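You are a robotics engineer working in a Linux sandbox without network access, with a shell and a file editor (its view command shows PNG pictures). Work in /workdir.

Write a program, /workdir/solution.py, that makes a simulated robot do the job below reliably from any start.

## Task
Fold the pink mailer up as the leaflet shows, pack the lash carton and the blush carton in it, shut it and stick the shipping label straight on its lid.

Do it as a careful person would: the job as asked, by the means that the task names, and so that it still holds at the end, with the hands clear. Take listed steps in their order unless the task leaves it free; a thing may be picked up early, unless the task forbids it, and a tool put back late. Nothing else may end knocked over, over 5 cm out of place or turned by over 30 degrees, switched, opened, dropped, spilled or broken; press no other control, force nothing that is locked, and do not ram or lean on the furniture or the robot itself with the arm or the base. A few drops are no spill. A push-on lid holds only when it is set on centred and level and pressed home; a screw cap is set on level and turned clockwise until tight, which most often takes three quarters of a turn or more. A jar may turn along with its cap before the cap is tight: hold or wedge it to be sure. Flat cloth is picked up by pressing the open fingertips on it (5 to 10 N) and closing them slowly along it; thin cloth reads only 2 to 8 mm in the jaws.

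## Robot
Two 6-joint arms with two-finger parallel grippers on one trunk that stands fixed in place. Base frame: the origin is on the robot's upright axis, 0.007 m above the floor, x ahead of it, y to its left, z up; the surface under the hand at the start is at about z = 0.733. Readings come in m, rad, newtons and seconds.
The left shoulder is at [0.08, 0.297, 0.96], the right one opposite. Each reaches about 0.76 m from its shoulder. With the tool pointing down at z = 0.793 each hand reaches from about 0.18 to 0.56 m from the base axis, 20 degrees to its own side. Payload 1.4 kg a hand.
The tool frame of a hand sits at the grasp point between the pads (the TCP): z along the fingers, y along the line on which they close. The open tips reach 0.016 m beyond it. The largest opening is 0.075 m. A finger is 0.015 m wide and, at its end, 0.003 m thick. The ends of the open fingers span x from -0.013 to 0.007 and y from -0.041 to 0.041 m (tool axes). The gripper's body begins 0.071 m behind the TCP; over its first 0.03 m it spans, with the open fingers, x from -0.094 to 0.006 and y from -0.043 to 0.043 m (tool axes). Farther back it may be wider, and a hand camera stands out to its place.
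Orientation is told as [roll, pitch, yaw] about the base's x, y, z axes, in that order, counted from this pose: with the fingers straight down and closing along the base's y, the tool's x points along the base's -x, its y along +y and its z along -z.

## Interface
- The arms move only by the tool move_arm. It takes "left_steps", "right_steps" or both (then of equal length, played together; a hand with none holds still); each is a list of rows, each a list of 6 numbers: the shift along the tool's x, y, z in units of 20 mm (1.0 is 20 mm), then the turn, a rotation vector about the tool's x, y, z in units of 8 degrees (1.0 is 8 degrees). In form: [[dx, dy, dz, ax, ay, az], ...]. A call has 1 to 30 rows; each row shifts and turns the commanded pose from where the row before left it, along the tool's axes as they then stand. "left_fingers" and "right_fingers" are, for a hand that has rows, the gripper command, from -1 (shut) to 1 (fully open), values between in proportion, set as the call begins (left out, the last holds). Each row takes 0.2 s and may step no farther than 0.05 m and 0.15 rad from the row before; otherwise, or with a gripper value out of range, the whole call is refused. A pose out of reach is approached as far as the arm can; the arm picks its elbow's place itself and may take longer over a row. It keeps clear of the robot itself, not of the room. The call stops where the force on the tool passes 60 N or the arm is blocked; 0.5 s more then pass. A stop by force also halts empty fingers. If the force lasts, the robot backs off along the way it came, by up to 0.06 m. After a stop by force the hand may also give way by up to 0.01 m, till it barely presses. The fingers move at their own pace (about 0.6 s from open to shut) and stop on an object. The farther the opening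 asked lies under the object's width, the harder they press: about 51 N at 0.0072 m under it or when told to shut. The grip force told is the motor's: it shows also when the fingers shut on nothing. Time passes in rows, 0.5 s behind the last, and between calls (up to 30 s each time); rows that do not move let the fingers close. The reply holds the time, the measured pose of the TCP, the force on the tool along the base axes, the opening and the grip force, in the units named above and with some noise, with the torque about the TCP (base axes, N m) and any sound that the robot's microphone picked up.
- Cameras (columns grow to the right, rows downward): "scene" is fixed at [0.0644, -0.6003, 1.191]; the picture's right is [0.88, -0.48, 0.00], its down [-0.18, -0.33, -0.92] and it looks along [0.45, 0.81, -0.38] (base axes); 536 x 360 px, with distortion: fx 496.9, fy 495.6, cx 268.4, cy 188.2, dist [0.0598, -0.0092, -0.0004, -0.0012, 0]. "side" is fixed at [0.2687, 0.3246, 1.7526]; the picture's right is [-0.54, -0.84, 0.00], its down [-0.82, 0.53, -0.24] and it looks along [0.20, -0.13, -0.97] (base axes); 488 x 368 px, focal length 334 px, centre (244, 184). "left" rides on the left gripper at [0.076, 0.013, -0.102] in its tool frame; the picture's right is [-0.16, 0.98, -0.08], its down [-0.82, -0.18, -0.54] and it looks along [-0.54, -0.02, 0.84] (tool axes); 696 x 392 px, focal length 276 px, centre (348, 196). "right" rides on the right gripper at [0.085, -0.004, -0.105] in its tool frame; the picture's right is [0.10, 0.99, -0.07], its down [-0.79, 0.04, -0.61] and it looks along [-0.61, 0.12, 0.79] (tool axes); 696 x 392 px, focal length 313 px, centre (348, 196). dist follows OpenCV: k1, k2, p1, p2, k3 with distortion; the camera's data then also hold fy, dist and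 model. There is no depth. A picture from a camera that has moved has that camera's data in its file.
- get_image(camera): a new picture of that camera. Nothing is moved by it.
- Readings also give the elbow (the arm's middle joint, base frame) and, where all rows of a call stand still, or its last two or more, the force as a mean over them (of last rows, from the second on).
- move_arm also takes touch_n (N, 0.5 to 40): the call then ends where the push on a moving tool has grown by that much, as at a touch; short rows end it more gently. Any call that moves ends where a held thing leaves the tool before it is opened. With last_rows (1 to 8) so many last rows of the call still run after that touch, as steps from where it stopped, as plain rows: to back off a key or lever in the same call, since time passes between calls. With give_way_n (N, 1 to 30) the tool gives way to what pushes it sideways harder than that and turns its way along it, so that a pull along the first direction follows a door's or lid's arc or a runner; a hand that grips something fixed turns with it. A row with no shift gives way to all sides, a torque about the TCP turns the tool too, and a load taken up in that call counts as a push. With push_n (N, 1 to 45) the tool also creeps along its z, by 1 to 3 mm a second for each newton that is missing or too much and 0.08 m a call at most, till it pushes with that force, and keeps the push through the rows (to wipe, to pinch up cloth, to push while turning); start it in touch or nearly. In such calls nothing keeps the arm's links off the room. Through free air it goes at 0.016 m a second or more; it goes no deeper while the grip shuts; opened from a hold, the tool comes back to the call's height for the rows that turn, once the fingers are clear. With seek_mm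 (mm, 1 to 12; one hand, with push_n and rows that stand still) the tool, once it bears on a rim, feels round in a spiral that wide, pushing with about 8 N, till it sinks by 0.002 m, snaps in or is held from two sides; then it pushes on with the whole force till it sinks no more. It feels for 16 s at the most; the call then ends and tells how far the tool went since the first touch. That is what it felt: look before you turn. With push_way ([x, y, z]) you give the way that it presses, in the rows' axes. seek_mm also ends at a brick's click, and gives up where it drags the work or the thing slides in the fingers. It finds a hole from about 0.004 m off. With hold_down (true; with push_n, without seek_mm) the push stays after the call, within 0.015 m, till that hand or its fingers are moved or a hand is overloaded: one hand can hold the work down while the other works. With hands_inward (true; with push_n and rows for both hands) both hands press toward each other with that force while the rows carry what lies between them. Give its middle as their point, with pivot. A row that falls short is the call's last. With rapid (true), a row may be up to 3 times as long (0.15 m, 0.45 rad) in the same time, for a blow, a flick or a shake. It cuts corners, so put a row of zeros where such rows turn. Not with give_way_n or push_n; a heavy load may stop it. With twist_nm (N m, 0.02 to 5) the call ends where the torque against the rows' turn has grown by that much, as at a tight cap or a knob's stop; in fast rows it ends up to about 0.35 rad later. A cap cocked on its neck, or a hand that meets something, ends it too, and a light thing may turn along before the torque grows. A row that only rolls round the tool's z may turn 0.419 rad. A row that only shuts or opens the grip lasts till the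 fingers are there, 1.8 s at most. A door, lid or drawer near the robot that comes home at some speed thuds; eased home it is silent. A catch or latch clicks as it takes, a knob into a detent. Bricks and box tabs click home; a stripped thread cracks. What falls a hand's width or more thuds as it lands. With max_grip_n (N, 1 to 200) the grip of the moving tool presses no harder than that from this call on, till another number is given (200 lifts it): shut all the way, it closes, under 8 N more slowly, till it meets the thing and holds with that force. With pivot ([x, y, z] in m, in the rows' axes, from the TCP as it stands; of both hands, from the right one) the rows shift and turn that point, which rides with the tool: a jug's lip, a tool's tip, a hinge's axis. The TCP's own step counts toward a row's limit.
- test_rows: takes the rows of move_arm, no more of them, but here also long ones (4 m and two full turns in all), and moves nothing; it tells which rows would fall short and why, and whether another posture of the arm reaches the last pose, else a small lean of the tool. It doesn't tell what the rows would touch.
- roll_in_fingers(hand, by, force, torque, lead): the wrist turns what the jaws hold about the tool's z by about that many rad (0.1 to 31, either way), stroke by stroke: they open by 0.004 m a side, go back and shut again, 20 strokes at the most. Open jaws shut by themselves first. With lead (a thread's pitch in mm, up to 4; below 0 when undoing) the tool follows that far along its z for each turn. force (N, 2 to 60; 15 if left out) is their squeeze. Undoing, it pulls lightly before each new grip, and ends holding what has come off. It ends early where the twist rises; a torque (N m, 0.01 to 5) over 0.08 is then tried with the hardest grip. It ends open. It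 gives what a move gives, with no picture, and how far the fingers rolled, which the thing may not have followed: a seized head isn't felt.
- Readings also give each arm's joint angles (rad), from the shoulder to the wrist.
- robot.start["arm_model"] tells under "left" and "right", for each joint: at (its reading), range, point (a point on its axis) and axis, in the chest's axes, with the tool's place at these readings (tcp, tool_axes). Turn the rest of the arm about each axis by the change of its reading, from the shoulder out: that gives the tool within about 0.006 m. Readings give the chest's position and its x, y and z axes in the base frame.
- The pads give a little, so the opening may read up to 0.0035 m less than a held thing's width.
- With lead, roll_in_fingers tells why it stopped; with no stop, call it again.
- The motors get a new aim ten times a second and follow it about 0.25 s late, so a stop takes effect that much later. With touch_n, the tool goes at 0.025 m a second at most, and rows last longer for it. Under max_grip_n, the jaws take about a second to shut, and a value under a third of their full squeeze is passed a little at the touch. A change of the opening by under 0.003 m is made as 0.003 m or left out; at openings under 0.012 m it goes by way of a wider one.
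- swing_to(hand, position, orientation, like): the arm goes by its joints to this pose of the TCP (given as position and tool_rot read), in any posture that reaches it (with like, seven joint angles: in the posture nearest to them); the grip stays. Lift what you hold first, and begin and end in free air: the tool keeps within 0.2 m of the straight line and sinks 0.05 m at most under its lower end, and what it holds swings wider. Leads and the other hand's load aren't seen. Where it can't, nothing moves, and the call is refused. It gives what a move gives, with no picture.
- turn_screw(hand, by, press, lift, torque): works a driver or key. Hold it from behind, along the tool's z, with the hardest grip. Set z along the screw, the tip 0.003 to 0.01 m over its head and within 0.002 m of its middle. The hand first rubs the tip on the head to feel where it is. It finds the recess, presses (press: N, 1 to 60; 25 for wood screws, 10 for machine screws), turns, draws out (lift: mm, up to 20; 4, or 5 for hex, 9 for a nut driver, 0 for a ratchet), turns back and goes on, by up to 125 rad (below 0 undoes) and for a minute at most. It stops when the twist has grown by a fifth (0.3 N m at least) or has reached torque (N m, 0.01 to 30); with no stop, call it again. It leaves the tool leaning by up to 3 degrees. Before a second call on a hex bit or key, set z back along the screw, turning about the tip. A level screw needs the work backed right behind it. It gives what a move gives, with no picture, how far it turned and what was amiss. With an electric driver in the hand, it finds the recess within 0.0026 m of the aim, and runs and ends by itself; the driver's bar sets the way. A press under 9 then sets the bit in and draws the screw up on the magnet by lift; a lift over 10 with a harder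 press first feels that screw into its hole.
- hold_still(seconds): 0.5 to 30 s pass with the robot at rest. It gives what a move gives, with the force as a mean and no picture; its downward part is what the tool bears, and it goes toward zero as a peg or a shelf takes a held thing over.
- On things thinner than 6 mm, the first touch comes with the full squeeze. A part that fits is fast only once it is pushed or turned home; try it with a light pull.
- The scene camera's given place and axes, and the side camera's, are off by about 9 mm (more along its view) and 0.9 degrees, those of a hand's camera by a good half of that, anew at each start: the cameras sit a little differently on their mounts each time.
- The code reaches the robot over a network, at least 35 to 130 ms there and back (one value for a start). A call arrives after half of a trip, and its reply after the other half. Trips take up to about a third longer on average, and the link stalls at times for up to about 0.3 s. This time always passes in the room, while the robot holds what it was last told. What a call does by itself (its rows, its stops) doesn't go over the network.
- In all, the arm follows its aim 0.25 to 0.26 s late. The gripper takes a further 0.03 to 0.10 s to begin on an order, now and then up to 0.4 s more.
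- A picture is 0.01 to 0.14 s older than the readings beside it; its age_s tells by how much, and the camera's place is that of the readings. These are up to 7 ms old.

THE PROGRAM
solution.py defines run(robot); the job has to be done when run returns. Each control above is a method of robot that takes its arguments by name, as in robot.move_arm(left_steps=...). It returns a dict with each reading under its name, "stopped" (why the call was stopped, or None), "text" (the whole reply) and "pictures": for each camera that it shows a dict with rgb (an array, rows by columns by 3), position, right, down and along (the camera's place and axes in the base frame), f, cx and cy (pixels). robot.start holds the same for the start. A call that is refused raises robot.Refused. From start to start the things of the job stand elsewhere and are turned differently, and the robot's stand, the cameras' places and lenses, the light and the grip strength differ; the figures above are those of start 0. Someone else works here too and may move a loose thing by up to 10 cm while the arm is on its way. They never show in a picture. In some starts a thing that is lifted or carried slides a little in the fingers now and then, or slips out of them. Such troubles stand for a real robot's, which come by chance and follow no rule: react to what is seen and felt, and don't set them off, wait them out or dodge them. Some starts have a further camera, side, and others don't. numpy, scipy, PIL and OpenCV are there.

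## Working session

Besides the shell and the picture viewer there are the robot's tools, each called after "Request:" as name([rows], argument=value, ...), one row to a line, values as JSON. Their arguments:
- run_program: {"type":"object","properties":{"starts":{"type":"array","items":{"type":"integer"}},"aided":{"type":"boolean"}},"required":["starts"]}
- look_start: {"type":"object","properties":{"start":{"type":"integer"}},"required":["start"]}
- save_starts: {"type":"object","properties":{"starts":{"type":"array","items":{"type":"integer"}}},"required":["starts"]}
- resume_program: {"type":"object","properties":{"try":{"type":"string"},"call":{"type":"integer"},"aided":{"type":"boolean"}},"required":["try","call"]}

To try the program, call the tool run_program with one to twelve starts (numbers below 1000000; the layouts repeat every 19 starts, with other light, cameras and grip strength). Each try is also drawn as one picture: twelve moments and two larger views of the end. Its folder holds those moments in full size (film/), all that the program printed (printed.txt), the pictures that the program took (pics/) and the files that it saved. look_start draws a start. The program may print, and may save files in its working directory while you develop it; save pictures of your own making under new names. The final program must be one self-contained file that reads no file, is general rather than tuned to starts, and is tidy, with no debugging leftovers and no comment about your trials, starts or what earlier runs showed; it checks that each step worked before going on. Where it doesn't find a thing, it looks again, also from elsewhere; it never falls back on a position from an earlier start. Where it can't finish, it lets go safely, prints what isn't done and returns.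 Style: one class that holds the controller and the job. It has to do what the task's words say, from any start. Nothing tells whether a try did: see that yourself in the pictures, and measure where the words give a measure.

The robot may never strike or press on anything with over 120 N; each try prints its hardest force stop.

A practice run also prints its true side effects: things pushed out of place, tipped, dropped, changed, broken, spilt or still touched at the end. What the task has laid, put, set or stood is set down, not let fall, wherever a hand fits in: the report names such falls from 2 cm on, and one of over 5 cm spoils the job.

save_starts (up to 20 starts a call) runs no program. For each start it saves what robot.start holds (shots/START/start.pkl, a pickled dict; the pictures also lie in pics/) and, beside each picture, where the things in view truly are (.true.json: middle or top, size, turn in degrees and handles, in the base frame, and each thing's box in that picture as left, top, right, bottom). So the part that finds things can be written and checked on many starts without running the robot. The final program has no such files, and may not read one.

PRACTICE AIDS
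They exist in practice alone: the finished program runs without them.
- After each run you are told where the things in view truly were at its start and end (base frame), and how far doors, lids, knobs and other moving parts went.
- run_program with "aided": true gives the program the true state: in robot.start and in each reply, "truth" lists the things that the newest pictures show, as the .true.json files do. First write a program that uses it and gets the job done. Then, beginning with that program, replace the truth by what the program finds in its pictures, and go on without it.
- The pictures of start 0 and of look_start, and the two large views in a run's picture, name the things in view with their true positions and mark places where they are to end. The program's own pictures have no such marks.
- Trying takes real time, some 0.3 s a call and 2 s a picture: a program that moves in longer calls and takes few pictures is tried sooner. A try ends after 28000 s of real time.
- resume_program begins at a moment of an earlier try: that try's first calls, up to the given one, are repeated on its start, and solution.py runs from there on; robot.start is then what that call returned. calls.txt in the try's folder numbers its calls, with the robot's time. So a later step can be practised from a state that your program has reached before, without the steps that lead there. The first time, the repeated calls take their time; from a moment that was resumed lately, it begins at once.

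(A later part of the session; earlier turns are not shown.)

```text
truly, parts that move: pink mailer right front ear turns from 90 (shut) to 0 (open) degrees: -0 at the start, -0 to 166.1 on the way, 89.5 at the end; pink mailer front wall turns from 90 (shut) to 0 (open) degrees: 0 at the start, 0 to 125.3 on the way, 89.4 at the end; pink mailer left inner wall turns from 90 (shut) to 0 (open) degrees: 0 at the start, 0 to 105 on the way, 93.3 at the end; pink mailer left front ear turns from 90 (shut) to 0 (open) degrees: -0 at the start, -0 to 161.1 on the way, 89.5 at the end; pink mailer left wall top turns from 90 (shut) to 0 (open) degrees: 0 at the start, 0 to 98.7 on the way, 86.1 at the end; pink mailer left outer wall turns from 90 (shut) to 0 (open) degrees: -0 at the start, -7.5 to 90.4 on the way, 89.6 at the end; pink mailer right outer wall turns from 90 (shut) to 0 (open) degrees: -0 at the start, -2.4 to 90.4 on the way, 89.6 at the end; pink mailer right wall top turns from 90 (shut) to 0 (open) degrees: 0 at the start, 0 to 95.7 on the way, 87.9 at the end

start 1054: the program ran to its end; ended at 843 s after 606 calls; force stops 0; side effects: none; picture: runs/144_start1054/film.png
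truly, at the start (base frame, m): pink mailer middle [0.439, 0.037, 0.74], turned -90.0 degrees; lash carton middle [0.579, 0.375, 0.748], turned 176.0 degrees; pink mailer inside top [0.443, 0.037, 0.742], turned -90.0 degrees; blush carton middle [0.627, 0.262, 0.748], turned -131.0 degrees; shipping label middle [0.562, -0.211, 0.814], turned -124.0 degrees; pink mailer right front ear middle [0.353, -0.083, 0.74], turned to -0.0 degrees (shut 90.0, open 0.0); pink mailer left front ear middle [0.353, 0.157, 0.74], turned to -0.0 degrees (shut 90.0, open 0.0); pink mailer left inner wall middle [0.439, 0.236, 0.74], turned to 0.0 degrees (shut 90.0, open 0.0); pink mailer left wall top middle [0.439, 0.202, 0.74], turned to 0.0 degrees (shut 90.0, open 0.0); pink mailer front wall middle [0.352, 0.037, 0.74], turned to 0.0 degrees (shut 90.0, open 0.0); pink mailer left outer wall middle [0.439, 0.167, 0.74], turned to -0.0 degrees (shut 90.0, open 0.0); pink mailer right outer wall middle [0.44, -0.093, 0.74], turned to -0.0 degrees (shut 90.0, open 0.0); pink mailer right wall top middle [0.44, -0.128, 0.74], turned to 0.0 degrees (shut 90.0, open 0.0); pink mailer right inner wall middle [0.44, -0.162, 0.74], turned to 0.0 degrees (shut 90.0, open 0.0); pink mailer left back ear middle [0.526, 0.157, 0.74], turned to 0.0 degrees (shut 90.0, open 0.0); pink mailer right back ear middle [0.526, -0.083, 0.74], turned to 0.0 degrees (shut 90.0, open 0.0)
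truly, at the end (base frame, m): shipping label middle [0.438, 0.029, 0.803], turned -90.0 degrees; pink mailer left wall top middle [0.44, 0.125, 0.804], turned to 86.4 degrees (shut 90.0, open 0.0); pink mailer right wall top middle [0.438, -0.066, 0.804], turned to 86.4 degrees (shut 90.0, open 0.0); pink mailer left outer wall middle [0.44, 0.128, 0.772], turned to 89.6 degrees (shut 90.0, open 0.0); pink mailer right outer wall middle [0.438, -0.069, 0.772], turned to 89.6 degrees (shut 90.0, open 0.0); pink mailer left inner wall middle [0.44, 0.121, 0.773], turned to 92.9 degrees (shut 90.0, open 0.0); pink mailer right lid wing middle [0.439, -0.058, 0.778], turned to 89.1 degrees (shut 90.0, open 0.0); pink mailer right inner wall middle [0.438, -0.062, 0.773], turned to 92.9 degrees (shut 90.0, open 0.0); label feeder middle [0.596, -0.233, 0.776], turned -124.0 degrees; pink mailer lid middle [0.439, 0.03, 0.801], turned to 91.4 degrees (shut 90.0, open 0.0); pink mailer tuck flap middle [0.385, 0.03, 0.771], turned to 88.1 degrees (shut 90.0, open 0.0); pink mailer front wall middle [0.382, 0.03, 0.772], turned to 89.4 degrees (shut 90.0, open 0.0); pink mailer back wall middle [0.495, 0.029, 0.772], turned to 91.0 degrees (shut 90.0, open 0.0)
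truly, parts that move: pink mailer right front ear turns from 90 (shut) to 0 (open) degrees: -0 at the start, -0.5 to 163.4 on the way, 89.5 at the end; pink mailer left front ear turns from 90 (shut) to 0 (open) degrees: -0 at the start, -0 to 160.1 on the way, 89.5 at the end; pink mailer left inner wall turns from 90 (shut) to 0 (open) degrees: 0 at the start, 0 to 106.9 on the way, 92.9 at the end; pink mailer left wall top turns from 90 (shut) to 0 (open) degrees: 0 at the start, 0 to 98.7 on the way, 86.4 at the end; pink mailer front wall turns from 90 (shut) to 0 (open) degrees: 0 at the start, 0 to 126.8 on the way, 89.4 at the end; pink mailer left outer wall turns from 90 (shut) to 0 (open) degrees: -0 at the start, -3.4 to 90.4 on the way, 89.6 at the end; pink mailer right outer wall turns from 90 (shut) to 0 (open) degrees: -0 at the start, -2.7 to 90.4 on the way, 89.6 at the end; pink mailer right wall top turns from 90 (shut) to 0 (open) degrees: 0 at the start, 0 to 99 on the way, 86.4 at the end

start 1056: the program ran to its end; ended at 786 s after 562 calls; force stops 0; side effects: none; picture: runs/144_start1056/film.png
truly, at the start (base frame, m): pink mailer middle [0.342, 0.224, 0.747], turned -103.0 degrees; lash carton middle [0.593, 0.473, 0.754], turned 39.0 degrees; pink mailer inside top [0.346, 0.223, 0.749], turned -103.0 degrees; blush carton middle [0.294, 0.443, 0.754], turned 48.0 degrees; shipping label middle [0.499, -0.273, 0.821], turned -63.0 degrees; pink mailer right inner wall middle [0.299, 0.03, 0.747], turned to 0.0 degrees (shut 90.0, open 0.0); pink mailer right wall top middle [0.306, 0.063, 0.747], turned to 0.0 degrees (shut 90.0, open 0.0); pink mailer right outer wall middle [0.314, 0.097, 0.747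], turned to -0.0 degrees (shut 90.0, open 0.0); pink mailer right front ear middle [0.231, 0.126, 0.747], turned to -0.0 degrees (shut 90.0, open 0.0); pink mailer right back ear middle [0.401, 0.088, 0.747], turned to 0.0 degrees (shut 90.0, open 0.0); pink mailer left front ear middle [0.284, 0.36, 0.747], turned to -0.0 degrees (shut 90.0, open 0.0); pink mailer front wall middle [0.256, 0.243, 0.747], turned to 0.0 degrees (shut 90.0, open 0.0); pink mailer left outer wall middle [0.37, 0.351, 0.747], turned to -0.0 degrees (shut 90.0, open 0.0); pink mailer left wall top middle [0.378, 0.385, 0.747], turned to 0.0 degrees (shut 90.0, open 0.0); pink mailer right lid wing middle [0.489, 0.079, 0.747], turned to 0.0 degrees (shut 90.0, open 0.0); pink mailer back wall middle [0.428, 0.205, 0.747], turned to -0.0 degrees (shut 90.0, open 0.0)
truly, at the end (base frame, m): shipping label middle [0.439, 0.034, 0.81], turned -89.0 degrees; pink mailer left wall top middle [0.44, 0.128, 0.81], turned to 87.3 degrees (shut 90.0, open 0.0); pink mailer right wall top middle [0.438, -0.062, 0.81], turned to 85.7 degrees (shut 90.0, open 0.0); pink mailer left outer wall middle [0.44, 0.131, 0.779], turned to 89.6 degrees (shut 90.0, open 0.0); pink mailer left inner wall middle [0.44, 0.124, 0.78], turned to 92.0 degrees (shut 90.0, open 0.0); pink mailer right outer wall middle [0.438, -0.066, 0.779], turned to 89.6 degrees (shut 90.0, open 0.0); pink mailer right lid wing middle [0.44, -0.054, 0.785], turned to 89.1 degrees (shut 90.0, open 0.0); pink mailer right inner wall middle [0.438, -0.059, 0.78], turned to 93.6 degrees (shut 90.0, open 0.0); label feeder middle [0.535, -0.254, 0.783], turned -63.0 degrees; pink mailer lid middle [0.44, 0.033, 0.808], turned to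 91.5 degrees (shut 90.0, open 0.0); pink mailer tuck flap middle [0.385, 0.033, 0.777], turned to 88.1 degrees (shut 90.0, open 0.0); pink mailer front wall middle [0.382, 0.033, 0.778], turned to 89.3 degrees (shut 90.0, open 0.0); pink mailer back wall middle [0.495, 0.033, 0.779], turned to 90.9 degrees (shut 90.0, open 0.0); mailer leaflet middle [0.739, 0.061, 0.878], turned -95.0 degrees; wax strip box middle [0.806, 0.422, 0.824], turned -82.0 degrees
truly, parts that move: pink mailer right inner wall turns from 90 (shut) to 0 (open) degrees: 0 at the start, 0 to 109.8 on the way, 93.6 at the end; pink mailer right wall top turns from 90 (shut) to 0 (open) degrees: 0 at the start, 0 to 97.7 on the way, 85.7 at the end; pink mailer right outer wall turns from 90 (shut) to 0 (open) degrees: -0 at the start, -0.9 to 90.4 on the way, 89.6 at the end; pink mailer right front ear turns from 90 (shut) to 0 (open) degrees: -0 at the start, -1.9 to 170.4 on the way, 89.5 at the end; pink mailer right back ear turns from 90 (shut) to 0 (open) degrees: 0 at the start, -44.9 to 170.7 on the way, 89.5 at the end; pink mailer left front ear turns from 90 (shut) to 0 (open) degrees: -0 at the start, -0 to 157.1 on the way, 89.5 at the end; pink mailer front wall turns from 90 (shut) to 0 (open) degrees: 0 at the start, 0 to 122.2 on the way, 89.3 at the end; pink mailer left outer wall turns from 90 (shut) to 0 (open) degrees: -0 at the start, -11.7 to 90.4 on the way, 89.6 at the end

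start 1057: the program ran to its end; ended at 792 s after 573 calls; force stops 0; side effects: none; picture: runs/144_start1057/film.png
truly, at the start (base frame, m): pink mailer middle [0.431, -0.052, 0.739], turned -104.0 degrees; lash carton middle [0.59, 0.329, 0.746], turned -130.0 degrees; pink mailer inside top [0.435, -0.053, 0.741], turned -104.0 degrees; blush carton middle [0.572, 0.235, 0.747], turned -6.0 degrees; shipping label middle [0.515, -0.459, 0.813], turned -136.0 degrees; pink mailer right front ear middle [0.318, -0.147, 0.739], turned to -0.0 degrees (shut 90.0, open 0.0); pink mailer right outer wall middle [0.4, -0.178, 0.739], turned to -0.0 degrees (shut 90.0, open 0.0); pink mailer front wall middle [0.346, -0.031, 0.739], turned to 0.0 degrees (shut 90.0, open 0.0); pink mailer right wall top middle [0.391, -0.212, 0.739], turned to 0.0 degrees (shut 90.0, open 0.0); pink mailer right inner wall middle [0.383, -0.245, 0.739], turned to 0.0 degrees (shut 90.0, open 0.0); pink mailer right back ear middle [0.486, -0.19, 0.739], turned to 0.0 degrees (shut 90.0, open 0.0); pink mailer back wall middle [0.517, -0.074, 0.739], turned to -0.0 degrees (shut 90.0, open 0.0); pink mailer left front ear middle [0.377, 0.085, 0.739], turned to -0.0 degrees (shut 90.0, open 0.0); pink mailer left outer wall middle [0.463, 0.074, 0.739], turned to -0.0 degrees (shut 90.0, open 0.0); pink mailer right lid wing middle [0.574, -0.202, 0.739], turned to 0.0 degrees (shut 90.0, open 0.0); pink mailer left wall top middle [0.472, 0.108, 0.739], turned to 0.0 degrees (shut 90.0, open 0.0)
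truly, at the end (base frame, m): shipping label middle [0.449, 0.045, 0.802], turned -87.0 degrees; pink mailer left wall top middle [0.444, 0.137, 0.802], turned to 86.0 degrees (shut 90.0, open 0.0); pink mailer right wall top middle [0.453, -0.053, 0.802], turned to 86.1 degrees (shut 90.0, open 0.0); pink mailer left outer wall middle [0.444, 0.141, 0.771], turned to 89.6 degrees (shut 90.0, open 0.0); pink mailer right outer wall middle [0.453, -0.056, 0.771], turned to 89.6 degrees (shut 90.0, open 0.0); pink mailer right lid wing middle [0.454, -0.045, 0.777], turned to 89.1 degrees (shut 90.0, open 0.0); pink mailer left inner wall middle [0.445, 0.134, 0.772], turned to 93.3 degrees (shut 90.0, open 0.0); pink mailer right inner wall middle [0.453, -0.049, 0.772], turned to 93.3 degrees (shut 90.0, open 0.0); pink mailer lid middle [0.449, 0.042, 0.8], turned to 91.4 degrees (shut 90.0, open 0.0); pink mailer front wall middle [0.392, 0.04, 0.77], turned to 89.3 degrees (shut 90.0, open 0.0); pink mailer tuck flap middle [0.395, 0.04, 0.769], turned to 88.2 degrees (shut 90.0, open 0.0); pink mailer back wall middle [0.505, 0.045, 0.771], turned to 91.0 degrees (shut 90.0, open 0.0); label feeder middle [0.544, -0.488, 0.775], turned -136.0 degrees; mailer leaflet middle [0.855, -0.154, 0.87], turned -107.0 degrees
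truly, parts that move: pink mailer right front ear turns from 90 (shut) to 0 (open) degrees: -0 at the start, -1.1 to 169.2 on the way, 89.5 at the end; pink mailer right outer wall turns from 90 (shut) to 0 (open) degrees: -0 at the start, -1.5 to 90.4 on the way, 89.6 at the end; pink mailer front wall turns from 90 (shut) to 0 (open) degrees: 0 at the start, 0 to 119.5 on the way, 89.3 at the end; pink mailer right wall top turns from 90 (shut) to 0 (open) degrees: 0 at the start, 0 to 97 on the way, 86.1 at the end; pink mailer right inner wall turns from 90 (shut) to 0 (open) degrees: 0 at the start, 0 to 109.4 on the way, 93.3 at the end; pink mailer right back ear turns from 90 (shut) to 0 (open) degrees: 0 at the start, -44.4 to 168.6 on the way, 89.5 at the end; pink mailer back wall turns from 90 (shut) to 0 (open) degrees: -0 at the start, -0 to 162.2 on the way, 91 at the end; pink mailer left front ear turns from 90 (shut) to 0 (open) degrees: -0 at the start, -0 to 158.2 on the way, 89.5 at the end

start 1058: the program ran to its end; ended at 854 s after 594 calls; force stops 0; side effects: none; picture: runs/144_start1058/film.png
truly, at the start (base frame, m): pink mailer middle [0.391, 0.144, 0.737], turned -127.0 degrees; lash carton middle [0.452, 0.528, 0.744], turned 107.0 degrees; pink mailer inside top [0.395, 0.142, 0.739], turned -127.0 degrees; blush carton middle [0.398, 0.433, 0.745], turned -50.0 degrees; shipping label middle [0.56, -0.177, 0.811], turned -73.0 degrees; pink mailer right wall top middle [0.291, 0.013, 0.737], turned to 0.0 degrees (shut 90.0, open 0.0); pink mailer right outer wall middle [0.312, 0.041, 0.737], turned to -0.0 degrees (shut 90.0, open 0.0); pink mailer right inner wall middle [0.27, -0.014, 0.737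], turned to 0.0 degrees (shut 90.0, open 0.0); pink mailer right front ear middle [0.25, 0.101, 0.737], turned to -0.0 degrees (shut 90.0, open 0.0); pink mailer right back ear middle [0.387, -0.004, 0.737], turned to 0.0 degrees (shut 90.0, open 0.0); pink mailer front wall middle [0.322, 0.197, 0.737], turned to 0.0 degrees (shut 90.0, open 0.0); pink mailer back wall middle [0.461, 0.09, 0.737], turned to -0.0 degrees (shut 90.0, open 0.0); pink mailer right lid wing middle [0.463, -0.05, 0.737], turned to 0.0 degrees (shut 90.0, open 0.0); pink mailer lid middle [0.53, 0.038, 0.737], turned to -0.0 degrees (shut 90.0, open 0.0); pink mailer left front ear middle [0.396, 0.292, 0.737], turned to -0.0 degrees (shut 90.0, open 0.0); pink mailer left outer wall middle [0.47, 0.247, 0.737], turned to -0.0 degrees (shut 90.0, open 0.0)
truly, at the end (base frame, m): shipping label middle [0.419, 0.1, 0.8], turned -90.0 degrees; pink mailer left wall top middle [0.421, 0.195, 0.801], turned to 86.6 degrees (shut 90.0, open 0.0); pink mailer right wall top middle [0.423, 0.004, 0.801], turned to 84.7 degrees (shut 90.0, open 0.0); pink mailer left outer wall middle [0.421, 0.198, 0.769], turned to 89.6 degrees (shut 90.0, open 0.0); pink mailer right outer wall middle [0.423, 0.001, 0.769], turned to 89.6 degrees (shut 90.0, open 0.0); pink mailer left inner wall middle [0.421, 0.191, 0.77], turned to 92.8 degrees (shut 90.0, open 0.0); pink mailer right lid wing middle [0.424, 0.012, 0.775], turned to 89.1 degrees (shut 90.0, open 0.0); pink mailer right inner wall middle [0.423, 0.008, 0.77], turned to 94.6 degrees (shut 90.0, open 0.0); pink mailer lid middle [0.422, 0.099, 0.798], turned to 91.4 degrees (shut 90.0, open 0.0); label feeder middle [0.599, -0.166, 0.773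], turned -73.0 degrees; pink mailer front wall middle [0.365, 0.099, 0.769], turned to 89.4 degrees (shut 90.0, open 0.0); pink mailer tuck flap middle [0.368, 0.099, 0.768], turned to 88.1 degrees (shut 90.0, open 0.0); pink mailer back wall middle [0.478, 0.1, 0.769], turned to 91.0 degrees (shut 90.0, open 0.0); mailer leaflet middle [0.792, 0.203, 0.869], turned -81.0 degrees
truly, parts that move: pink mailer right wall top turns from 90 (shut) to 0 (open) degrees: 0 at the start, 0 to 98 on the way, 84.7 at the end; pink mailer right outer wall turns from 90 (shut) to 0 (open) degrees: -0 at the start, -0.9 to 90.4 on the way, 89.6 at the end; pink mailer right inner wall turns from 90 (shut) to 0 (open) degrees: 0 at the start, 0 to 110.8 on the way, 94.6 at the end; pink mailer right front ear turns from 90 (shut) to 0 (open) degrees: -0 at the start, -1.8 to 171.7 on the way, 89.5 at the end; pink mailer right back ear turns from 90 (shut) to 0 (open) degrees: 0 at the start, -45.2 to 167.3 on the way, 89.5 at the end; pink mailer front wall turns from 90 (shut) to 0 (open) degrees: 0 at the start, 0 to 118.6 on the way, 89.4 at the end; pink mailer back wall turns from 90 (shut) to 0 (open) degrees: -0 at the start, -0 to 162.8 on the way, 91 at the end; pink mailer right lid wing turns from 90 (shut) to 0 (open) degrees: 0 at the start, 0 to 157.9 on the way, 89.1 at the end

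start 1060: the program ran to its end; ended at 849 s after 596 calls; force stops 0; side effects: none; picture: runs/144_start1060/film.png
truly, at the start (base frame, m): pink mailer middle [0.354, 0.031, 0.743], turned -89.0 degrees; lash carton middle [0.266, 0.363, 0.75], turned 163.0 degrees; pink mailer inside top [0.358, 0.031, 0.745], turned -89.0 degrees; blush carton middle [0.383, 0.398, 0.751], turned -34.0 degrees; shipping label middle [0.498, -0.209, 0.817], turned -74.0 degrees; pink mailer left inner wall middle [0.35, 0.23, 0.743], turned to 0.0 degrees (shut 90.0, open 0.0); pink mailer left wall top middle [0.35, 0.196, 0.743], turned to 0.0 degrees (shut 90.0, open 0.0); pink mailer left outer wall middle [0.351, 0.161, 0.743], turned to -0.0 degrees (shut 90.0, open 0.0); pink mailer left front ear middle [0.265, 0.149, 0.743], turned to -0.0 degrees (shut 90.0, open 0.0); pink mailer left back ear middle [0.438, 0.153, 0.743], turned to 0.0 degrees (shut 90.0, open 0.0); pink mailer right front ear middle [0.27, -0.091, 0.743], turned to -0.0 degrees (shut 90.0, open 0.0); pink mailer front wall middle [0.267, 0.029, 0.743], turned to 0.0 degrees (shut 90.0, open 0.0); pink mailer right outer wall middle [0.357, -0.099, 0.743], turned to -0.0 degrees (shut 90.0, open 0.0); pink mailer right wall top middle [0.358, -0.133, 0.743], turned to 0.0 degrees (shut 90.0, open 0.0); pink mailer right inner wall middle [0.359, -0.168, 0.743], turned to 0.0 degrees (shut 90.0, open 0.0); pink mailer left lid wing middle [0.526, 0.146, 0.743], turned to 0.0 degrees (shut 90.0, open 0.0)
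truly, at the end (base frame, m): shipping label middle [0.447, 0.087, 0.806], turned -87.0 degrees; pink mailer left wall top middle [0.442, 0.182, 0.806], turned to 86.2 degrees (shut 90.0, open 0.0); pink mailer right wall top middle [0.45, -0.009, 0.806], turned to 89.3 degrees (shut 90.0, open 0.0); pink mailer left outer wall middle [0.442, 0.185, 0.775], turned to 89.6 degrees (shut 90.0, open 0.0); pink mailer right outer wall middle [0.451, -0.012, 0.775], turned to 89.6 degrees (shut 90.0, open 0.0); pink mailer right lid wing middle [0.451, -0.001, 0.781], turned to 89.0 degrees (shut 90.0, open 0.0); pink mailer left inner wall middle [0.442, 0.178, 0.776], turned to 93.2 degrees (shut 90.0, open 0.0); pink mailer right inner wall middle [0.45, -0.005, 0.775], turned to 90.1 degrees (shut 90.0, open 0.0); label feeder middle [0.537, -0.198, 0.779], turned -74.0 degrees; pink mailer lid middle [0.447, 0.087, 0.804], turned to 91.5 degrees (shut 90.0, open 0.0); pink mailer front wall middle [0.389, 0.084, 0.774], turned to 89.3 degrees (shut 90.0, open 0.0); pink mailer tuck flap middle [0.392, 0.084, 0.773], turned to 88.1 degrees (shut 90.0, open 0.0); pink mailer back wall middle [0.502, 0.089, 0.775], turned to 91.0 degrees (shut 90.0, open 0.0); mailer leaflet middle [0.785, 0.138, 0.874], turned -83.0 degrees; wax strip box middle [0.781, 0.522, 0.813], turned -91.0 degrees
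truly, parts that move: pink mailer left inner wall turns from 90 (shut) to 0 (open) degrees: 0 at the start, 0 to 109.4 on the way, 93.2 at the end; pink mailer left wall top turns from 90 (shut) to 0 (open) degrees: 0 at the start, 0 to 98.3 on the way, 86.2 at the end; pink mailer left outer wall turns from 90 (shut) to 0 (open) degrees: -0 at the start, -7.5 to 90.4 on the way, 89.6 at the end; pink mailer left front ear turns from 90 (shut) to 0 (open) degrees: -0 at the start, -0 to 157.6 on the way, 89.5 at the end; pink mailer left back ear turns from 90 (shut) to 0 (open) degrees: 0 at the start, -78.8 to 171.4 on the way, 89.5 at the end; pink mailer right front ear turns from 90 (shut) to 0 (open) degrees: -0 at the start, -2.9 to 166.3 on the way, 89.5 at the end; pink mailer front wall turns from 90 (shut) to 0 (open) degrees: 0 at the start, 0 to 120 on the way, 89.3 at the end; pink mailer right outer wall turns from 90 (shut) to 0 (open) degrees: -0 at the start, -1.6 to 90.4 on the way, 89.6 at the end

start 1062: the program ran to its end; ended at 854 s after 556 calls; force stops 0; side effects: none; picture: runs/144_start1062/film.png
truly, at the start (base frame, m): pink mailer middle [0.446, 0.031, 0.745], turned -128.0 degrees; lash carton middle [0.711, 0.212, 0.752], turned 154.0 degrees; pink mailer inside top [0.449, 0.029, 0.746], turned -128.0 degrees; blush carton middle [0.557, 0.375, 0.752], turned -151.0 degrees; shipping label middle [0.576, -0.304, 0.818], turned -112.0 degrees; pink mailer right front ear middle [0.304, -0.01, 0.745], turned to -0.0 degrees (shut 90.0, open 0.0); pink mailer right inner wall middle [0.323, -0.126, 0.745], turned to 0.0 degrees (shut 90.0, open 0.0); pink mailer right wall top middle [0.344,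 -0.099, 0.745], turned to 0.0 degrees (shut 90.0, open 0.0); pink mailer front wall middle [0.377, 0.085, 0.745], turned to 0.0 degrees (shut 90.0, open 0.0); pink mailer right outer wall middle [0.366, -0.071, 0.745], turned to -0.0 degrees (shut 90.0, open 0.0); pink mailer left front ear middle [0.451, 0.179, 0.745], turned to -0.0 degrees (shut 90.0, open 0.0); pink mailer right back ear middle [0.44, -0.117, 0.745], turned to 0.0 degrees (shut 90.0, open 0.0); pink mailer left outer wall middle [0.526, 0.134, 0.745], turned to -0.0 degrees (shut 90.0, open 0.0); pink mailer left wall top middle [0.547, 0.161, 0.745], turned to 0.0 degrees (shut 90.0, open 0.0); pink mailer back wall middle [0.515, -0.023, 0.745], turned to -0.0 degrees (shut 90.0, open 0.0); pink mailer right lid wing middle [0.516, -0.163, 0.745], turned to 0.0 degrees (shut 90.0, open 0.0)
truly, at the end (base frame, m): shipping label middle [0.434, 0.025, 0.809], turned -91.0 degrees; pink mailer left wall top middle [0.436, 0.121, 0.808], turned to 87.0 degrees (shut 90.0, open 0.0); pink mailer right wall top middle [0.431, -0.069, 0.808], turned to 86.4 degrees (shut 90.0, open 0.0); pink mailer left outer wall middle [0.436, 0.124, 0.776], turned to 89.6 degrees (shut 90.0, open 0.0); pink mailer right outer wall middle [0.431, -0.073, 0.776], turned to 89.6 degrees (shut 90.0, open 0.0); pink mailer left inner wall middle [0.436, 0.117, 0.777], turned to 92.3 degrees (shut 90.0, open 0.0); pink mailer right lid wing middle [0.432, -0.062, 0.784], turned to 89.0 degrees (shut 90.0, open 0.0); pink mailer right inner wall middle [0.431, -0.066, 0.777], turned to 92.9 degrees (shut 90.0, open 0.0); pink mailer lid middle [0.434, 0.026, 0.807], turned to 89.8 degrees (shut 90.0, open 0.0);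 pink mailer tuck flap middle [0.38, 0.027, 0.778], turned to 89.8 degrees (shut 90.0, open 0.0); pink mailer front wall middle [0.377, 0.027, 0.776], turned to 89.4 degrees (shut 90.0, open 0.0); pink mailer back wall middle [0.489, 0.024, 0.776], turned to 90.9 degrees (shut 90.0, open 0.0); label feeder middle [0.613, -0.319, 0.781], turned -112.0 degrees
truly, parts that move: pink mailer right front ear turns from 90 (shut) to 0 (open) degrees: -0 at the start, -0 to 171.9 on the way, 89.5 at the end; pink mailer right inner wall turns from 90 (shut) to 0 (open) degrees: 0 at the start, 0 to 104.7 on the way, 92.9 at the end; pink mailer right wall top turns from 90 (shut) to 0 (open) degrees: 0 at the start, 0 to 97.6 on the way, 86.4 at the end; pink mailer front wall turns from 90 (shut) to 0 (open) degrees: 0 at the start, 0 to 123.8 on the way, 89.4 at the end; pink mailer right outer wall turns from 90 (shut) to 0 (open) degrees: -0 at the start, -2.9 to 90.4 on the way, 89.6 at the end; pink mailer left front ear turns from 90 (shut) to 0 (open) degrees: -0 at the start, -0 to 159.1 on the way, 89.5 at the end; pink mailer right back ear turns from 90 (shut) to 0 (open) degrees: 0 at the start, -35.3 to 165.8 on the way, 89.5 at the end; pink mailer left outer wall turns from 90 (shut) to 0 (open) degrees: -0 at the start, -5.9 to 90.4 on the way, 89.6 at the end
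```

```bash
cd /workdir && ls runs/144_start1036; awk '/state .* tuck/{f=1} f' runs/144_start1036/out.txt | sed -E 's/(lbe|lfe|liw|low|lwt|rbe|rfe|riw|row|rwt|bw)=[-0-9]+ ?//g; s/ +/ /g' | cut -c1-170 | head -52; cat t110.py t111.py
```

```text
calls.txt
film
film.png
log.pkl
out.txt
pics
printed.txt
solution.py
state_144_walls.pkl
state_226_rside.pkl
state_304_lside.pkl
state_32_cal.pkl
state_401_packed.pkl
state_445_wing1.pkl
state_485_tuck.pkl
state_86_placed.pkl
== state 485 tuck
[486 679.0] over l[ 0 -2 -3] F[3 9 3] w39.9 box[-4 -0 0] -0 llw=87 rlw=87 tf=46
[487 682.1] 80 l[2 2 5] F[0 1 3] w39.9 box[-2 4 0] 1 fw=90 llw=89 l=86 rlw=89 tf=45
[488 683.7] off l[ 0 -2 -5] F[-2 -5 -2] w39.9 box[-1 4 0] 1 fw=90 llw=88 l=45 rlw=88 tf=45
[493 686.2] seen 7% t-4 box[-4 1 0] -0 fw=90 llw=88 l=45 rlw=88 tf=45
[497 693.6] behind l[0 0 1] F[-0 -1 0] w59.7 r[-1 1 -1] F[ 0 1 -0] w46.4 box[-4 1 0] -0 fw=90 llw=88 l=45 rlw=88 tf=45
[498 694.5] bend 53.52532112865879 1.2 l[ 0 -2 0] F[-2 -5 0] w59.7 r[-1 1 0] F[ 1 -7 -0] w46.4 box[-4 3 0] 0 fw=90 llw=88 l=42 rlw=88 tf=60
[499 695.5] bend 78 2.1 l[ 0 -2 2] F[-1 -3 1] w59.7 r[-1 2 0] F[ 1 -2 -0] w46.4 box[-4 4 0] 0 fw=90 llw=88 l=41 rlw=88 tf=80
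[500 696.4] bend 98 2.8 l[-1 -2 1] F[-1 -5 2] w59.7 r[-1 3 0] F[0 1 2] w46.4 box[-4 4 0] 0 fw=90 llw=87 l=38 rlw=87 tf=99
[503 697.5] bend 112 3.3 l[0 8 1] F[ 0 -2 1] w59.7 r[1 1 0] F[-1 5 -1] w46.4 box[-4 3 0] -0 fw=90 llw=87 l=38 rlw=87 tf=120
[504 698.5] bend 112 2.7 l[-1 9 2] F[1 0 1] w59.7 r[0 1 0] F[-1 9 -0] w46.4 box[-4 3 0] -0 fw=90 llw=88 l=44 rlw=88 tf=119
[505 699.4] bend 112 2.0 l[-1 7 3] F[ 0 -1 2] w59.7 r[0 1 0] F[0 3 1] w46.4 box[-4 3 0] -0 fw=90 llw=88 l=53 rlw=88 tf=115
[507 701.3] hooked l[1 2 1] F[3 1 0] w59.7 r[-1 2 0] F[-1 4 -2] w46.4 box[-4 5 0] -0 fw=90 l=59 rlw=88 tf=115
[510 705.3] above l[1 2 1] F[-0 1 -0] w59.7 r[ 0 2 -2] F[ 0 -6 -1] w0.0 box[-2 6 0] -2 fw=89 l=59 rlw=88 tf=113 BENT{'r': 4}
[512 707.4] in16 l[-1 -2 -2] F[ 0 1 -1] w59.7 r[ 1 -11 -2] F[-2 3 5] w0.0 box[0 3 0] -6 fw=89 l=67 rlw=88 tf=116
[515 708.8] turn l[ -8 -9 -17] F[-3 1 -3] w45.2 r[ -2 -19 6] F[-0 1 9] w0.0 box[ -7 -15 0] -5 fw=87 l=69 rlw=88 tf=118
[518 710.7] out l[-13 -1 -17] F[ 0 4 -4] w45.6 r[ -4 -17 12] F[ 0 -3 12] w0.0 box[ -9 -37 0] -4 fw=85 l=64 rlw=88 tf=99
[522 716.0] shut l[-1 -1 2] F[ 1 -2 -0] w45.6 r[-3 -1 -4] F[-1 -1 -1] w0.0 box[-8 7 0] -27 fw=90 llw=88 l=51 rlw=88 tf=22
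[529 718.5] seen 6% box[-3 -2 0] -0 fw=90 llw=88 l=51 rlw=88 tf=22
TROUBLE shut:2167 the tuck flap did not stay in
[542 729.0] seen 6% box[-3 -0 0] -0 fw=90 llw=88 l=51 rlw=88 tf=22
[545 736.7] behind l[0 0 0] F[ 0 -2 0] w59.7 r[0 1 0] F[-1 2 -0] w46.0 box[-3 -0 0] -1 fw=90 llw=88 l=51 rlw=88 tf=22
[546 737.6] bend 33.16869938620196 1.2 l[-2 0 1] F[ 0 -5 -0] w59.7 r[-1 -1 0] F[-0 0 -0] w46.0 box[-3 2 0] 0 fw=90 llw=88 l=47 rlw=88 tf=43
[547 739.0] bend 78 2.0 l[-1 -2 3] F[-1 -2 1] w59.3 r[-1 1 0] F[-2 3 -1] w46.0 box[-4 3 0] 0 fw=90 llw=88 l=44 rlw=88 tf=80
[548 740.1] bend 98 2.6 l[-1 -1 1] F[-0 -3 2] w59.3 r[0 1 0] F[3 0 0] w46.0 box[-4 3 0] 0 fw=90 llw=87 l=39 rlw=88 tf=99
[551 741.2] bend 112 3.0 l[-1 4 -1] F[ 1 -0 1] w59.7 r[0 1 0] F[0 3 2] w46.4 box[-4 3 0] -1 fw=90 llw=88 l=41 rlw=88 tf=116
[552 742.2] bend 112 2.7 l[-2 8 2] F[-0 2 -0] w59.7 r[0 1 0] F[-0 1 -0] w46.0 box[-4 3 0] -1 fw=90 llw=88 l=45 rlw=88 tf=116
[553 743.1] bend 112 2.1 l[-1 7 1] F[-1 2 -0] w59.7 r[ 0 1 -1] F[-1 2 1] w46.0 box[-4 3 0] -1 fw=90 llw=88 l=54 rlw=88 tf=113
[555 745.2] hooked l[-2 4 2] F[-0 -0 -2] w59.7 r[-1 1 0] F[ 0 -0 -1] w46.0 box[-3 4 0] -2 fw=89 l=59 rlw=88 tf=113
[558 748.9] above l[0 3 2] F[ 0 -0 0] w59.7 r[ 1 -2 -2] F[ 0 -1 -1] w0.0 box[-4 5 0] -3 fw=89 l=59 rlw=88 tf=113
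[561 751.7] in18 l[-1 -1 0] F[-1 -1 0] w59.7 r[ 1 -7 -2] F[-0 -1 7] w0.0 box[-0 2 0] -5 fw=89 l=70 rlw=89 tf=114
[564 753.0] turn l[ -4 -11 -16] F[ 0 4 -6] w45.6 r[ 0 -19 3] F[-1 0 7] w0.0 box[ -4 -20 0] -3 fw=87 l=72 rlw=89 tf=118
[567 754.9] out l[ -7 -5 -19] F[ 1 7 -6] w45.6 r[ -4 -28 10] F[-0 -5 12] w0.0 box[ -9 -52 2] 0 tilt2 fw=84 l=71 rlw=88 tf=110
[571 760.9] shut l[0 0 1] F[ 2 -1 0] w45.6 r[ 2 -5 -6] F[ 1 -0 -1] w0.0 box[-12 -5 0] -28 fw=90 llw=88 l=52 rlw=88 tf=52
[578 762.8] seen 4% box[-1 -2 0] 0 fw=90 llw=88 l=52 rlw=88 tf=52
TROUBLE shut:2167 the tuck flap did not stay in
[591 773.4] seen 4% lw-6 box[-2 -1 0] -0 fw=90 llw=88 l=52 rlw=88 tf=52
[595 782.6] behind l[-1 -1 0] F[ 2 -1 0] w60.4 r[-1 1 0] F[-1 0 1] w45.6 box[-2 -1 0] -0 fw=90 llw=88 l=52 rlw=88 tf=52 BENT{'l': 8}
[596 783.6] bend 65.882661175252 1.2 l[-4 0 -1] F[ 4 -7 0] w60.0 r[ 0 -2 0] F[-2 1 -0] w45.6 box[-4 2 0] -1 fw=90 llw=88 l=48 rlw=88 tf=73 BENT{'l': 5}
[597 784.3] bend 78 2.0 l[-3 1 -1] F[ 3 -6 0] w60.0 r[ 0 -2 0] F[2 0 2] w45.6 box[-3 1 0] -1 fw=90 llw=88 l=43 rlw=88 tf=85 BENT{'l': 4}
[598 785.3] bend 98 2.4 l[-5 2 0] F[-1 0 0] w60.0 r[ 0 -1 0] F[-0 1 -0] w45.6 box[-5 1 2] -1 tilt2 fw=90 l=39 rlw=88 tf=100 BENT{'l': 4}
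[601 786.4] bend 112 2.5 l[-3 2 -4] F[-2 -1 -0] w60.0 r[ 0 -1 0] F[ 1 3 -0] w45.6 box[-4 2 0] -1 fw=90 l=41 rlw=88 tf=114 BENT{'l': 5}
[602 787.3] bend 112 2.3 l[-4 5 -2] F[-3 2 -0] w60.0 r[ 0 -1 0] F[ 0 2 -0] w45.6 box[-4 2 0] -1 fw=90 l=47 rlw=88 tf=113 BENT{'l': 7}
[603 788.3] bend 112 2.0 l[-4 7 0] F[-1 1 -0] w60.0 r[ 0 -1 0] F[-1 2 1] w45.6 box[-4 2 0] -1 fw=90 l=53 rlw=88 tf=111 BENT{'l': 8}
[605 790.4] hooked l[-4 6 2] F[-0 1 2] w60.4 r[ 1 -1 -2] F[-1 1 -1] w45.6 box[-4 2 0] -1 fw=89 l=57 rlw=88 tf=113 BENT{'l': 9}
[608 794.1] above l[-4 6 2] F[-1 1 1] w60.4 r[0 0 0] F[ 2 1 -0] w0.0 box[-4 2 0] -1 fw=89 l=57 rlw=88 tf=112
[611 797.1] in18 l[-3 1 0] F[0 0 1] w60.0 r[ 0 -8 -1] F[-4 0 7] w0.0 box[-2 -2 0] -1 fw=88 l=72 rlw=89 tf=114
[614 798.3] turn l[ 1 -7 -15] F[-1 3 -3] w46.0 r[ -1 -14 5] F[ 1 -1 6] w0.0 box[ -4 -26 0] 7 fw=87 l=71 rlw=89 tf=118 BENT{'l': 10}
[617 800.3] out l[ 2 -5 -13] F[ 1 2 -4] w46.0 r[-5 -2 4] F[-0 -2 11] w0.0 box[ -8 -53 0] 9 fw=88 l=62 rlw=88 tf=102 BENT{'l': 12}
[621 806.8] shut l[ 0 -3 -2] F[ 1 0 -0] w46.0 r[ 2 -1 -7] F[ 2 -1 -3] w0.0 box[-11 -44 0] 3 fw=90 llw=88 l=52 rlw=88 tf=68 BENT{'l': 20}
[628 808.5] seen 4% t-4 box[-3 -3 0] -0 fw=90 llw=88 l=52 rlw=88 tf=68
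TROUBLE shut:2167 the tuck flap did not stay in
import sys,glob,pickle,re,numpy as np
import solution as S
for run in sum((sorted(glob.glob('runs/'+a+'*')) for a in sys.argv[1:]),[]):
    t=open(run+'/out.txt').read()
    m=re.search(r'\[(\d+) [\d.]+\] hooked',t); e=re.search(r'\[(\d+) [\d.]+\] shut',t)
    if not m or not e: continue
    a,b=int(m[1]),int(e[1]); print('--',run)
    L=pickle.load(open(run+'/log.pkl','rb')); f=sorted(glob.glob(run+'/state_*tuck.pkl'))
    j=S.MailerJob.__new__(S.MailerJob); j.__dict__.update(pickle.load(open(f[0],'rb'))[2])
    for name,k,r,st in L:
        if not a-2<=r.get('n',0)<=b-3 or name!='move_arm': continue
        j.reading=r; j.__dict__.update(pickle.loads(st)); T={t['name']:t for t in r.get('truth') or []}; A=S.true_angles(T)
        I=S.invert(j.box); R=I@j.tip('right'); Lf=I@j.tip('left'); w=j.opening('left')/2; y=Lf[:3,1]*np.sign(Lf[1,1])
        p=R[:3,3]; th=np.arctan2(56.5-p[1],p[2]-64)/S.DEG
        F=lambda h:(j.box[:3,:3].T@np.array(r[h+'_wrist_force'])).round()
        s=f"{r['n']} R{p.round()} th{th:.0f} r{np.hypot(56.5-p[1],p[2]-64):.0f} F{F('right')} horn{(Lf[:3,3]+w*y).round()} low{(Lf[:3,3]-w*y).round()} F{F('left')} l={A.get('lid',0):.0f} tf={A.get('tuck',0):.0f}"
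        print(re.sub(r'\[ +','[',re.sub(r'\.? +',' ',s)).replace('.]',']'))
import sys,glob,pickle,re,numpy as np
import solution as S
first=1
for run in sum((sorted(glob.glob('runs/'+a+'*')) for a in sys.argv[1:]),[]):
    t=open(run+'/out.txt').read()
    N={int(m[1]):m[2] for m in re.finditer(r'\[(\d+) [\d.]+\] (hooked|in1\d+|in25|turn|out) l',t)}; print('--',run)
    L=pickle.load(open(run+'/log.pkl','rb')); f=sorted(glob.glob(run+'/state_*tuck.pkl'))
    j=S.MailerJob.__new__(S.MailerJob); j.__dict__.update(pickle.load(open(f[0],'rb'))[2])
    for name,k,r,st in L:
        if r.get('n') not in N or name!='move_arm': continue
        j.reading=r; j.__dict__.update(pickle.loads(st)); T={t['name']:t for t in r.get('truth') or []}; A=S.true_angles(T)
        w=T.get('pink mailer front wall'); b=T.get('pink mailer back wall')
        if first: print(w); first=0
        if not w: continue
        G=j.gauge; p=S.carry(G,np.array(w['pivot'])*1e3); c=S.carry(G,np.array(w['centre'])*1e3); x=G[:3,:3]@w['axis']; x*=np.sign(x@j.box[:3,0]); z=c-p; z=S.unit(z-x*(z@x)); W=S.pose(c-z*((c-p)@z),np.c_[x,np.cross(z,x),z])
        Lf=S.invert(W)@j.tip('left'); o=j.opening('left')/2; y=Lf[:3,1]*np.sign(Lf[1,1])
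        s=f"{N[r['n']]:7} horn{(Lf[:3,3]+o*y).round()} low{(Lf[:3,3]-o*y).round()} pitch {np.arctan2(Lf[1,2],-Lf[2,2])/S.DEG:.0f} l={A.get('lid',0):.0f} tf={A.get('tuck',0):.0f} fw={A['front']:.0f}"
        print(re.sub(r'\[ +','[',re.sub(r'\.? +',' ',s)).replace('.]',']'))
```

```bash
cd /workdir && python3 t111.py 144 | tail -n +3 | grep -v hooked | paste -sd' ' | sed 's/-- runs/\n/g; s/ \(in1\|turn\|out\)/\n  \1/g' | cut -c1-100; ls runs/144_start1036/pics | grep -E "^5(0[89]|1[0-9]|2[0-4])" | tr '\n' ' '
```

```text
in16 horn[52 10 36] low[58 -45 13] pitch 26 l=67 tf=116 fw=89
  turn horn[51 15 44] low[52 -21 16] pitch 38 l=69 tf=118 fw=87
  out horn[50 8 60] low[51 -23 26] pitch 48 l=64 tf=100 fw=85
  in18 horn[51 12 38] low[56 -43 16] pitch 25 l=70 tf=114 fw=89
  turn horn[50 16 45] low[52 -21 18] pitch 38 l=72 tf=118 fw=87
  out horn[51 14 54] low[51 -17 20] pitch 48 l=71 tf=110 fw=84
  in18 horn[45 15 37] low[53 -40 16] pitch 24 l=72 tf=114 fw=88
  turn horn[46 18 46] low[48 -18 18] pitch 39 l=71 tf=118 fw=87
  out horn[46 4 65] low[50 -24 29] pitch 56 l=62 tf=102 fw=88
  in18 horn[41 15 35] low[49 -40 14] pitch 25 l=70 tf=115 fw=88
  turn horn[41 18 45] low[43 -18 17] pitch 39 l=71 tf=118 fw=88
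  out horn[42 4 65] low[49 -20 27] pitch 61 l=57 tf=99 fw=89 
/144_start1040
  in122 horn[51 4 30] low[54 -53 14] pitch 18 l=85 tf=103 fw=84
  turn horn[52 12 41] low[54 -26 14] pitch 37 l=88 tf=119 fw=86
  out horn[52 10 53] low[54 -20 18] pitch 50 l=89 tf=116 fw=84 
/144_start1042
  in114 horn[49 10 35] low[51 -46 18] pitch 18 l=72 tf=110 fw=85
  turn horn[46 9 55] low[48 -27 26] pitch 40 l=79 tf=116 fw=87
  out horn[54 -27 78] low[55 -54 40] pitch 55 l=92 tf=88 fw=89 
/144_start1051
  in118 horn[47 8 35] low[50 -49 19] pitch 18 l=75 tf=108 fw=84
  turn horn[46 9 50] low[48 -28 22] pitch 39 l=80 tf=118 fw=86
  out horn[53 -26 75] low[54 -53 38] pitch 55 l=92 tf=88 fw=89 
/144_start1052
  in116 horn[51 6 35] low[53 -51 16] pitch 19 l=72 tf=110 fw=86
  turn horn[50 10 46] low[52 -27 18] pitch 38 l=81 tf=119 fw=86
  out horn[56 -11 74] low[56 -38 37] pitch 54 l=92 tf=88 fw=88 
/144_start1053
  in114 horn[48 12 33] low[55 -45 15] pitch 20 l=82 tf=108 fw=84
  turn horn[49 18 44] low[50 -19 16] pitch 38 l=82 tf=121 fw=87
  out horn[48 16 54] low[49 -14 19] pitch 51 l=90 tf=114 fw=84 
/144_start1054
  in110 horn[47 12 34] low[52 -45 14] pitch 22 l=72 tf=112 fw=86
  turn horn[45 13 51] low[47 -23 21] pitch 41 l=76 tf=120 fw=88
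  out horn[50 -27 77] low[51 -53 39] pitch 57 l=92 tf=88 fw=89 
/144_start1056
  in110 horn[52 11 37] low[55 -46 17] pitch 21 l=71 tf=112 fw=87
  turn horn[50 13 50] low[52 -22 21] pitch 40 l=77 tf=118 fw=87
  out horn[53 -24 74] low[54 -50 36] pitch 56 l=92 tf=88 fw=89 
/144_start1057
  in114 horn[44 9 37] low[47 -47 17] pitch 21 l=76 tf=109 fw=85
  turn horn[43 15 46] low[45 -22 18] pitch 38 l=80 tf=119 fw=87
  out horn[42 16 53] low[43 -14 17] pitch 51 l=87 tf=114 fw=84 
/144_start1058
  in114 horn[49 10 35] low[52 -47 17] pitch 19 l=71 tf=111 fw=86
  turn horn[48 12 49] low[49 -25 21] pitch 38 l=79 tf=118 fw=86
  out horn[53 -22 74] low[54 -49 37] pitch 54 l=92 tf=88 fw=89 
/144_start1060
  in118 horn[47 10 33] low[51 -45 13] pitch 21 l=77 tf=108 fw=85
  turn horn[47 15 44] low[49 -21 16] pitch 40 l=81 tf=119 fw=87
  out horn[44 5 63] low[44 -25 28] pitch 48 l=87 tf=97 fw=86 
/144_start1062
  in18 horn[49 9 34] low[54 -47 15] pitch 22 l=71 tf=113 fw=87
  turn horn[46 11 48] low[48 -24 19] pitch 41 l=80 tf=121 fw=88
  out horn[49 -29 73] low[50 -55 35] pitch 56 l=91 tf=88 fw=89
508_left.json 508_left.png 509_right.json 509_right.png 510_scene.json 510_scene.png 511_side.json 511_side.png 522_left.json 522_left.png 523_right.json 523_right.png 524_scene.json 524_scene.png 
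```

```bash
cd /workdir && for r in runs/144_*; do echo "${r#runs/144_start}"; awk '/state .* tuck/{f=1} f' $r/out.txt | grep -E "\] (turn|out|shut) " | head -3| sed -E 's/(lbe|lfe|liw|low|lwt|rbe|rfe|riw|row|rwt|bw|llw|rlw)=[-0-9]+ ?//g; s/F\[[^]]*\] w[0-9.]+//g; s/^\[[^]]*\]//; s/ +/ /g' | cut -c1-100; done
```

```text
1036
 turn l[ -8 -9 -17] r[ -2 -19 6] box[ -7 -15 0] -5 fw=87 l=69 tf=118
 out l[-13 -1 -17] r[ -4 -17 12] box[ -9 -37 0] -4 fw=85 l=64 tf=99
 shut l[-1 -1 2] r[-3 -1 -4] box[-8 7 0] -27 fw=90 l=51 tf=22
1040
 turn l[ -6 -13 -19] r[ -3 -17 -8] box[ -4 -16 0] -5 fw=86 l=88 tf=119
 out l[-10 0 -21] r[ -8 -35 0] box[ -9 -39 1] -5 tilt1 fw=84 l=89 tf=113
 shut l[ 0 2 -1] r[-3 -8 -7] box[-12 -37 0] -6 fw=89 l=92 tf=88
1042
 turn l[-3 -4 -7] r[ 2 -8 -3] box[ 1 -6 0] -3 fw=87 l=79 tf=116
 out l[ 2 1 -2] r[ 5 -1 -12] box[ 1 -6 0] -3 fw=89 l=92 tf=88
 shut l[-2 0 0] r[ 2 -2 0] box[ 1 -6 0] -2 fw=89 l=91 tf=88
1051
 turn l[ -3 -6 -11] r[-1 -9 -1] box[ 2 -7 0] -3 fw=86 l=80 tf=118
 out l[ 2 1 -4] r[ 3 -4 -10] box[ 2 -7 0] -3 fw=89 l=92 tf=88
 shut l[1 0 2] r[-2 -3 -3] box[ 2 -7 0] -3 fw=89 l=92 tf=88
1052
 turn l[ -5 -8 -15] r[ 2 -14 -6] box[-3 -9 0] -4 fw=86 l=81 tf=119
 out l[ 0 1 -5] r[ 3 -16 -11] box[ -4 -22 0] -3 fw=89 l=92 tf=88
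 shut l[-1 0 2] r[-1 -6 -7] box[ -4 -22 0] -3 fw=89 l=92 tf=88
1053
 turn l[ -5 -9 -17] r[ -2 -21 -4] box[ -1 -18 0] -5 fw=87 l=82 tf=121
 out l[ -9 4 -19] r[ -6 -36 1] box[ -4 -43 2] -5 tilt2 fw=84 l=90 tf=114
 shut l[ 0 2 -2] r[-4 -2 -7] box[ -4 -24 0] 1 fw=89 l=91 tf=89
1054
 turn l[ -5 -5 -11] r[ 0 -11 -1] box[ 2 -10 0] -5 fw=88 l=76 tf=120
 out l[ 1 3 -2] r[ 7 3 -14] box[ 5 -5 0] -4 fw=89 l=92 tf=88
 shut l[ 1 2 -2] r[ 0 -1 3] box[ 4 -7 0] -4 fw=89 l=91 tf=88
1056
 turn l[ -5 -4 -11] r[ -2 -15 -3] box[ -3 -10 0] -4 fw=87 l=77 tf=118
 out l[-1 2 -5] r[ 3 -7 -16] box[ -2 -10 0] -3 fw=89 l=92 tf=88
 shut l[-1 0 1] r[ 0 -3 -9] box[ -2 -10 0] -3 fw=89 l=92 tf=88
1057
 turn l[ -7 -7 -15] r[ -2 -19 -1] box[ 2 -13 0] -4 fw=87 l=80 tf=119
 out l[-12 5 -18] r[ -5 -37 5] box[ -3 -42 4] -4 tilt4 fw=84 l=87 tf=114
 shut l[-2 -1 0] r[-2 -4 -6] box[ -8 -37 0] -2 fw=89 l=92 tf=88
1058
 turn l[ -4 -5 -12] r[ -1 -13 -6] box[-1 -9 0] -4 fw=86 l=79 tf=118
 out l[ 0 0 -5] r[ 2 -7 -13] box[ -1 -12 0] -3 fw=89 l=92 tf=88
 shut l[-1 -2 1] r[-1 -1 -6] box[ -1 -12 0] -3 fw=89 l=92 tf=88
1060
 turn l[ -5 -9 -17] r[ -6 -21 -1] box[ -0 -16 0] -4 fw=87 l=81 tf=119
 out l[ -6 -1 -16] r[ -3 -29 -1] box[ 5 -27 0] 1 fw=89 l=92 tf=88
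 shut l[-3 -1 -1] r[-1 -3 -1] box[ 4 -26 0] 2 fw=89 l=92 tf=88
1062
 turn l[ -5 -5 -13] r[ 2 -11 -4] box[ 1 -8 0] -5 fw=88 l=80 tf=121
 out l[ 0 1 -5] r[ 7 4 -13] box[ 2 -5 0] -3 fw=89 l=91 tf=88
 shut l[0 1 0] r[ 1 -1 -4] box[ 0 -8 0] -3 fw=89 l=88 tf=92
```

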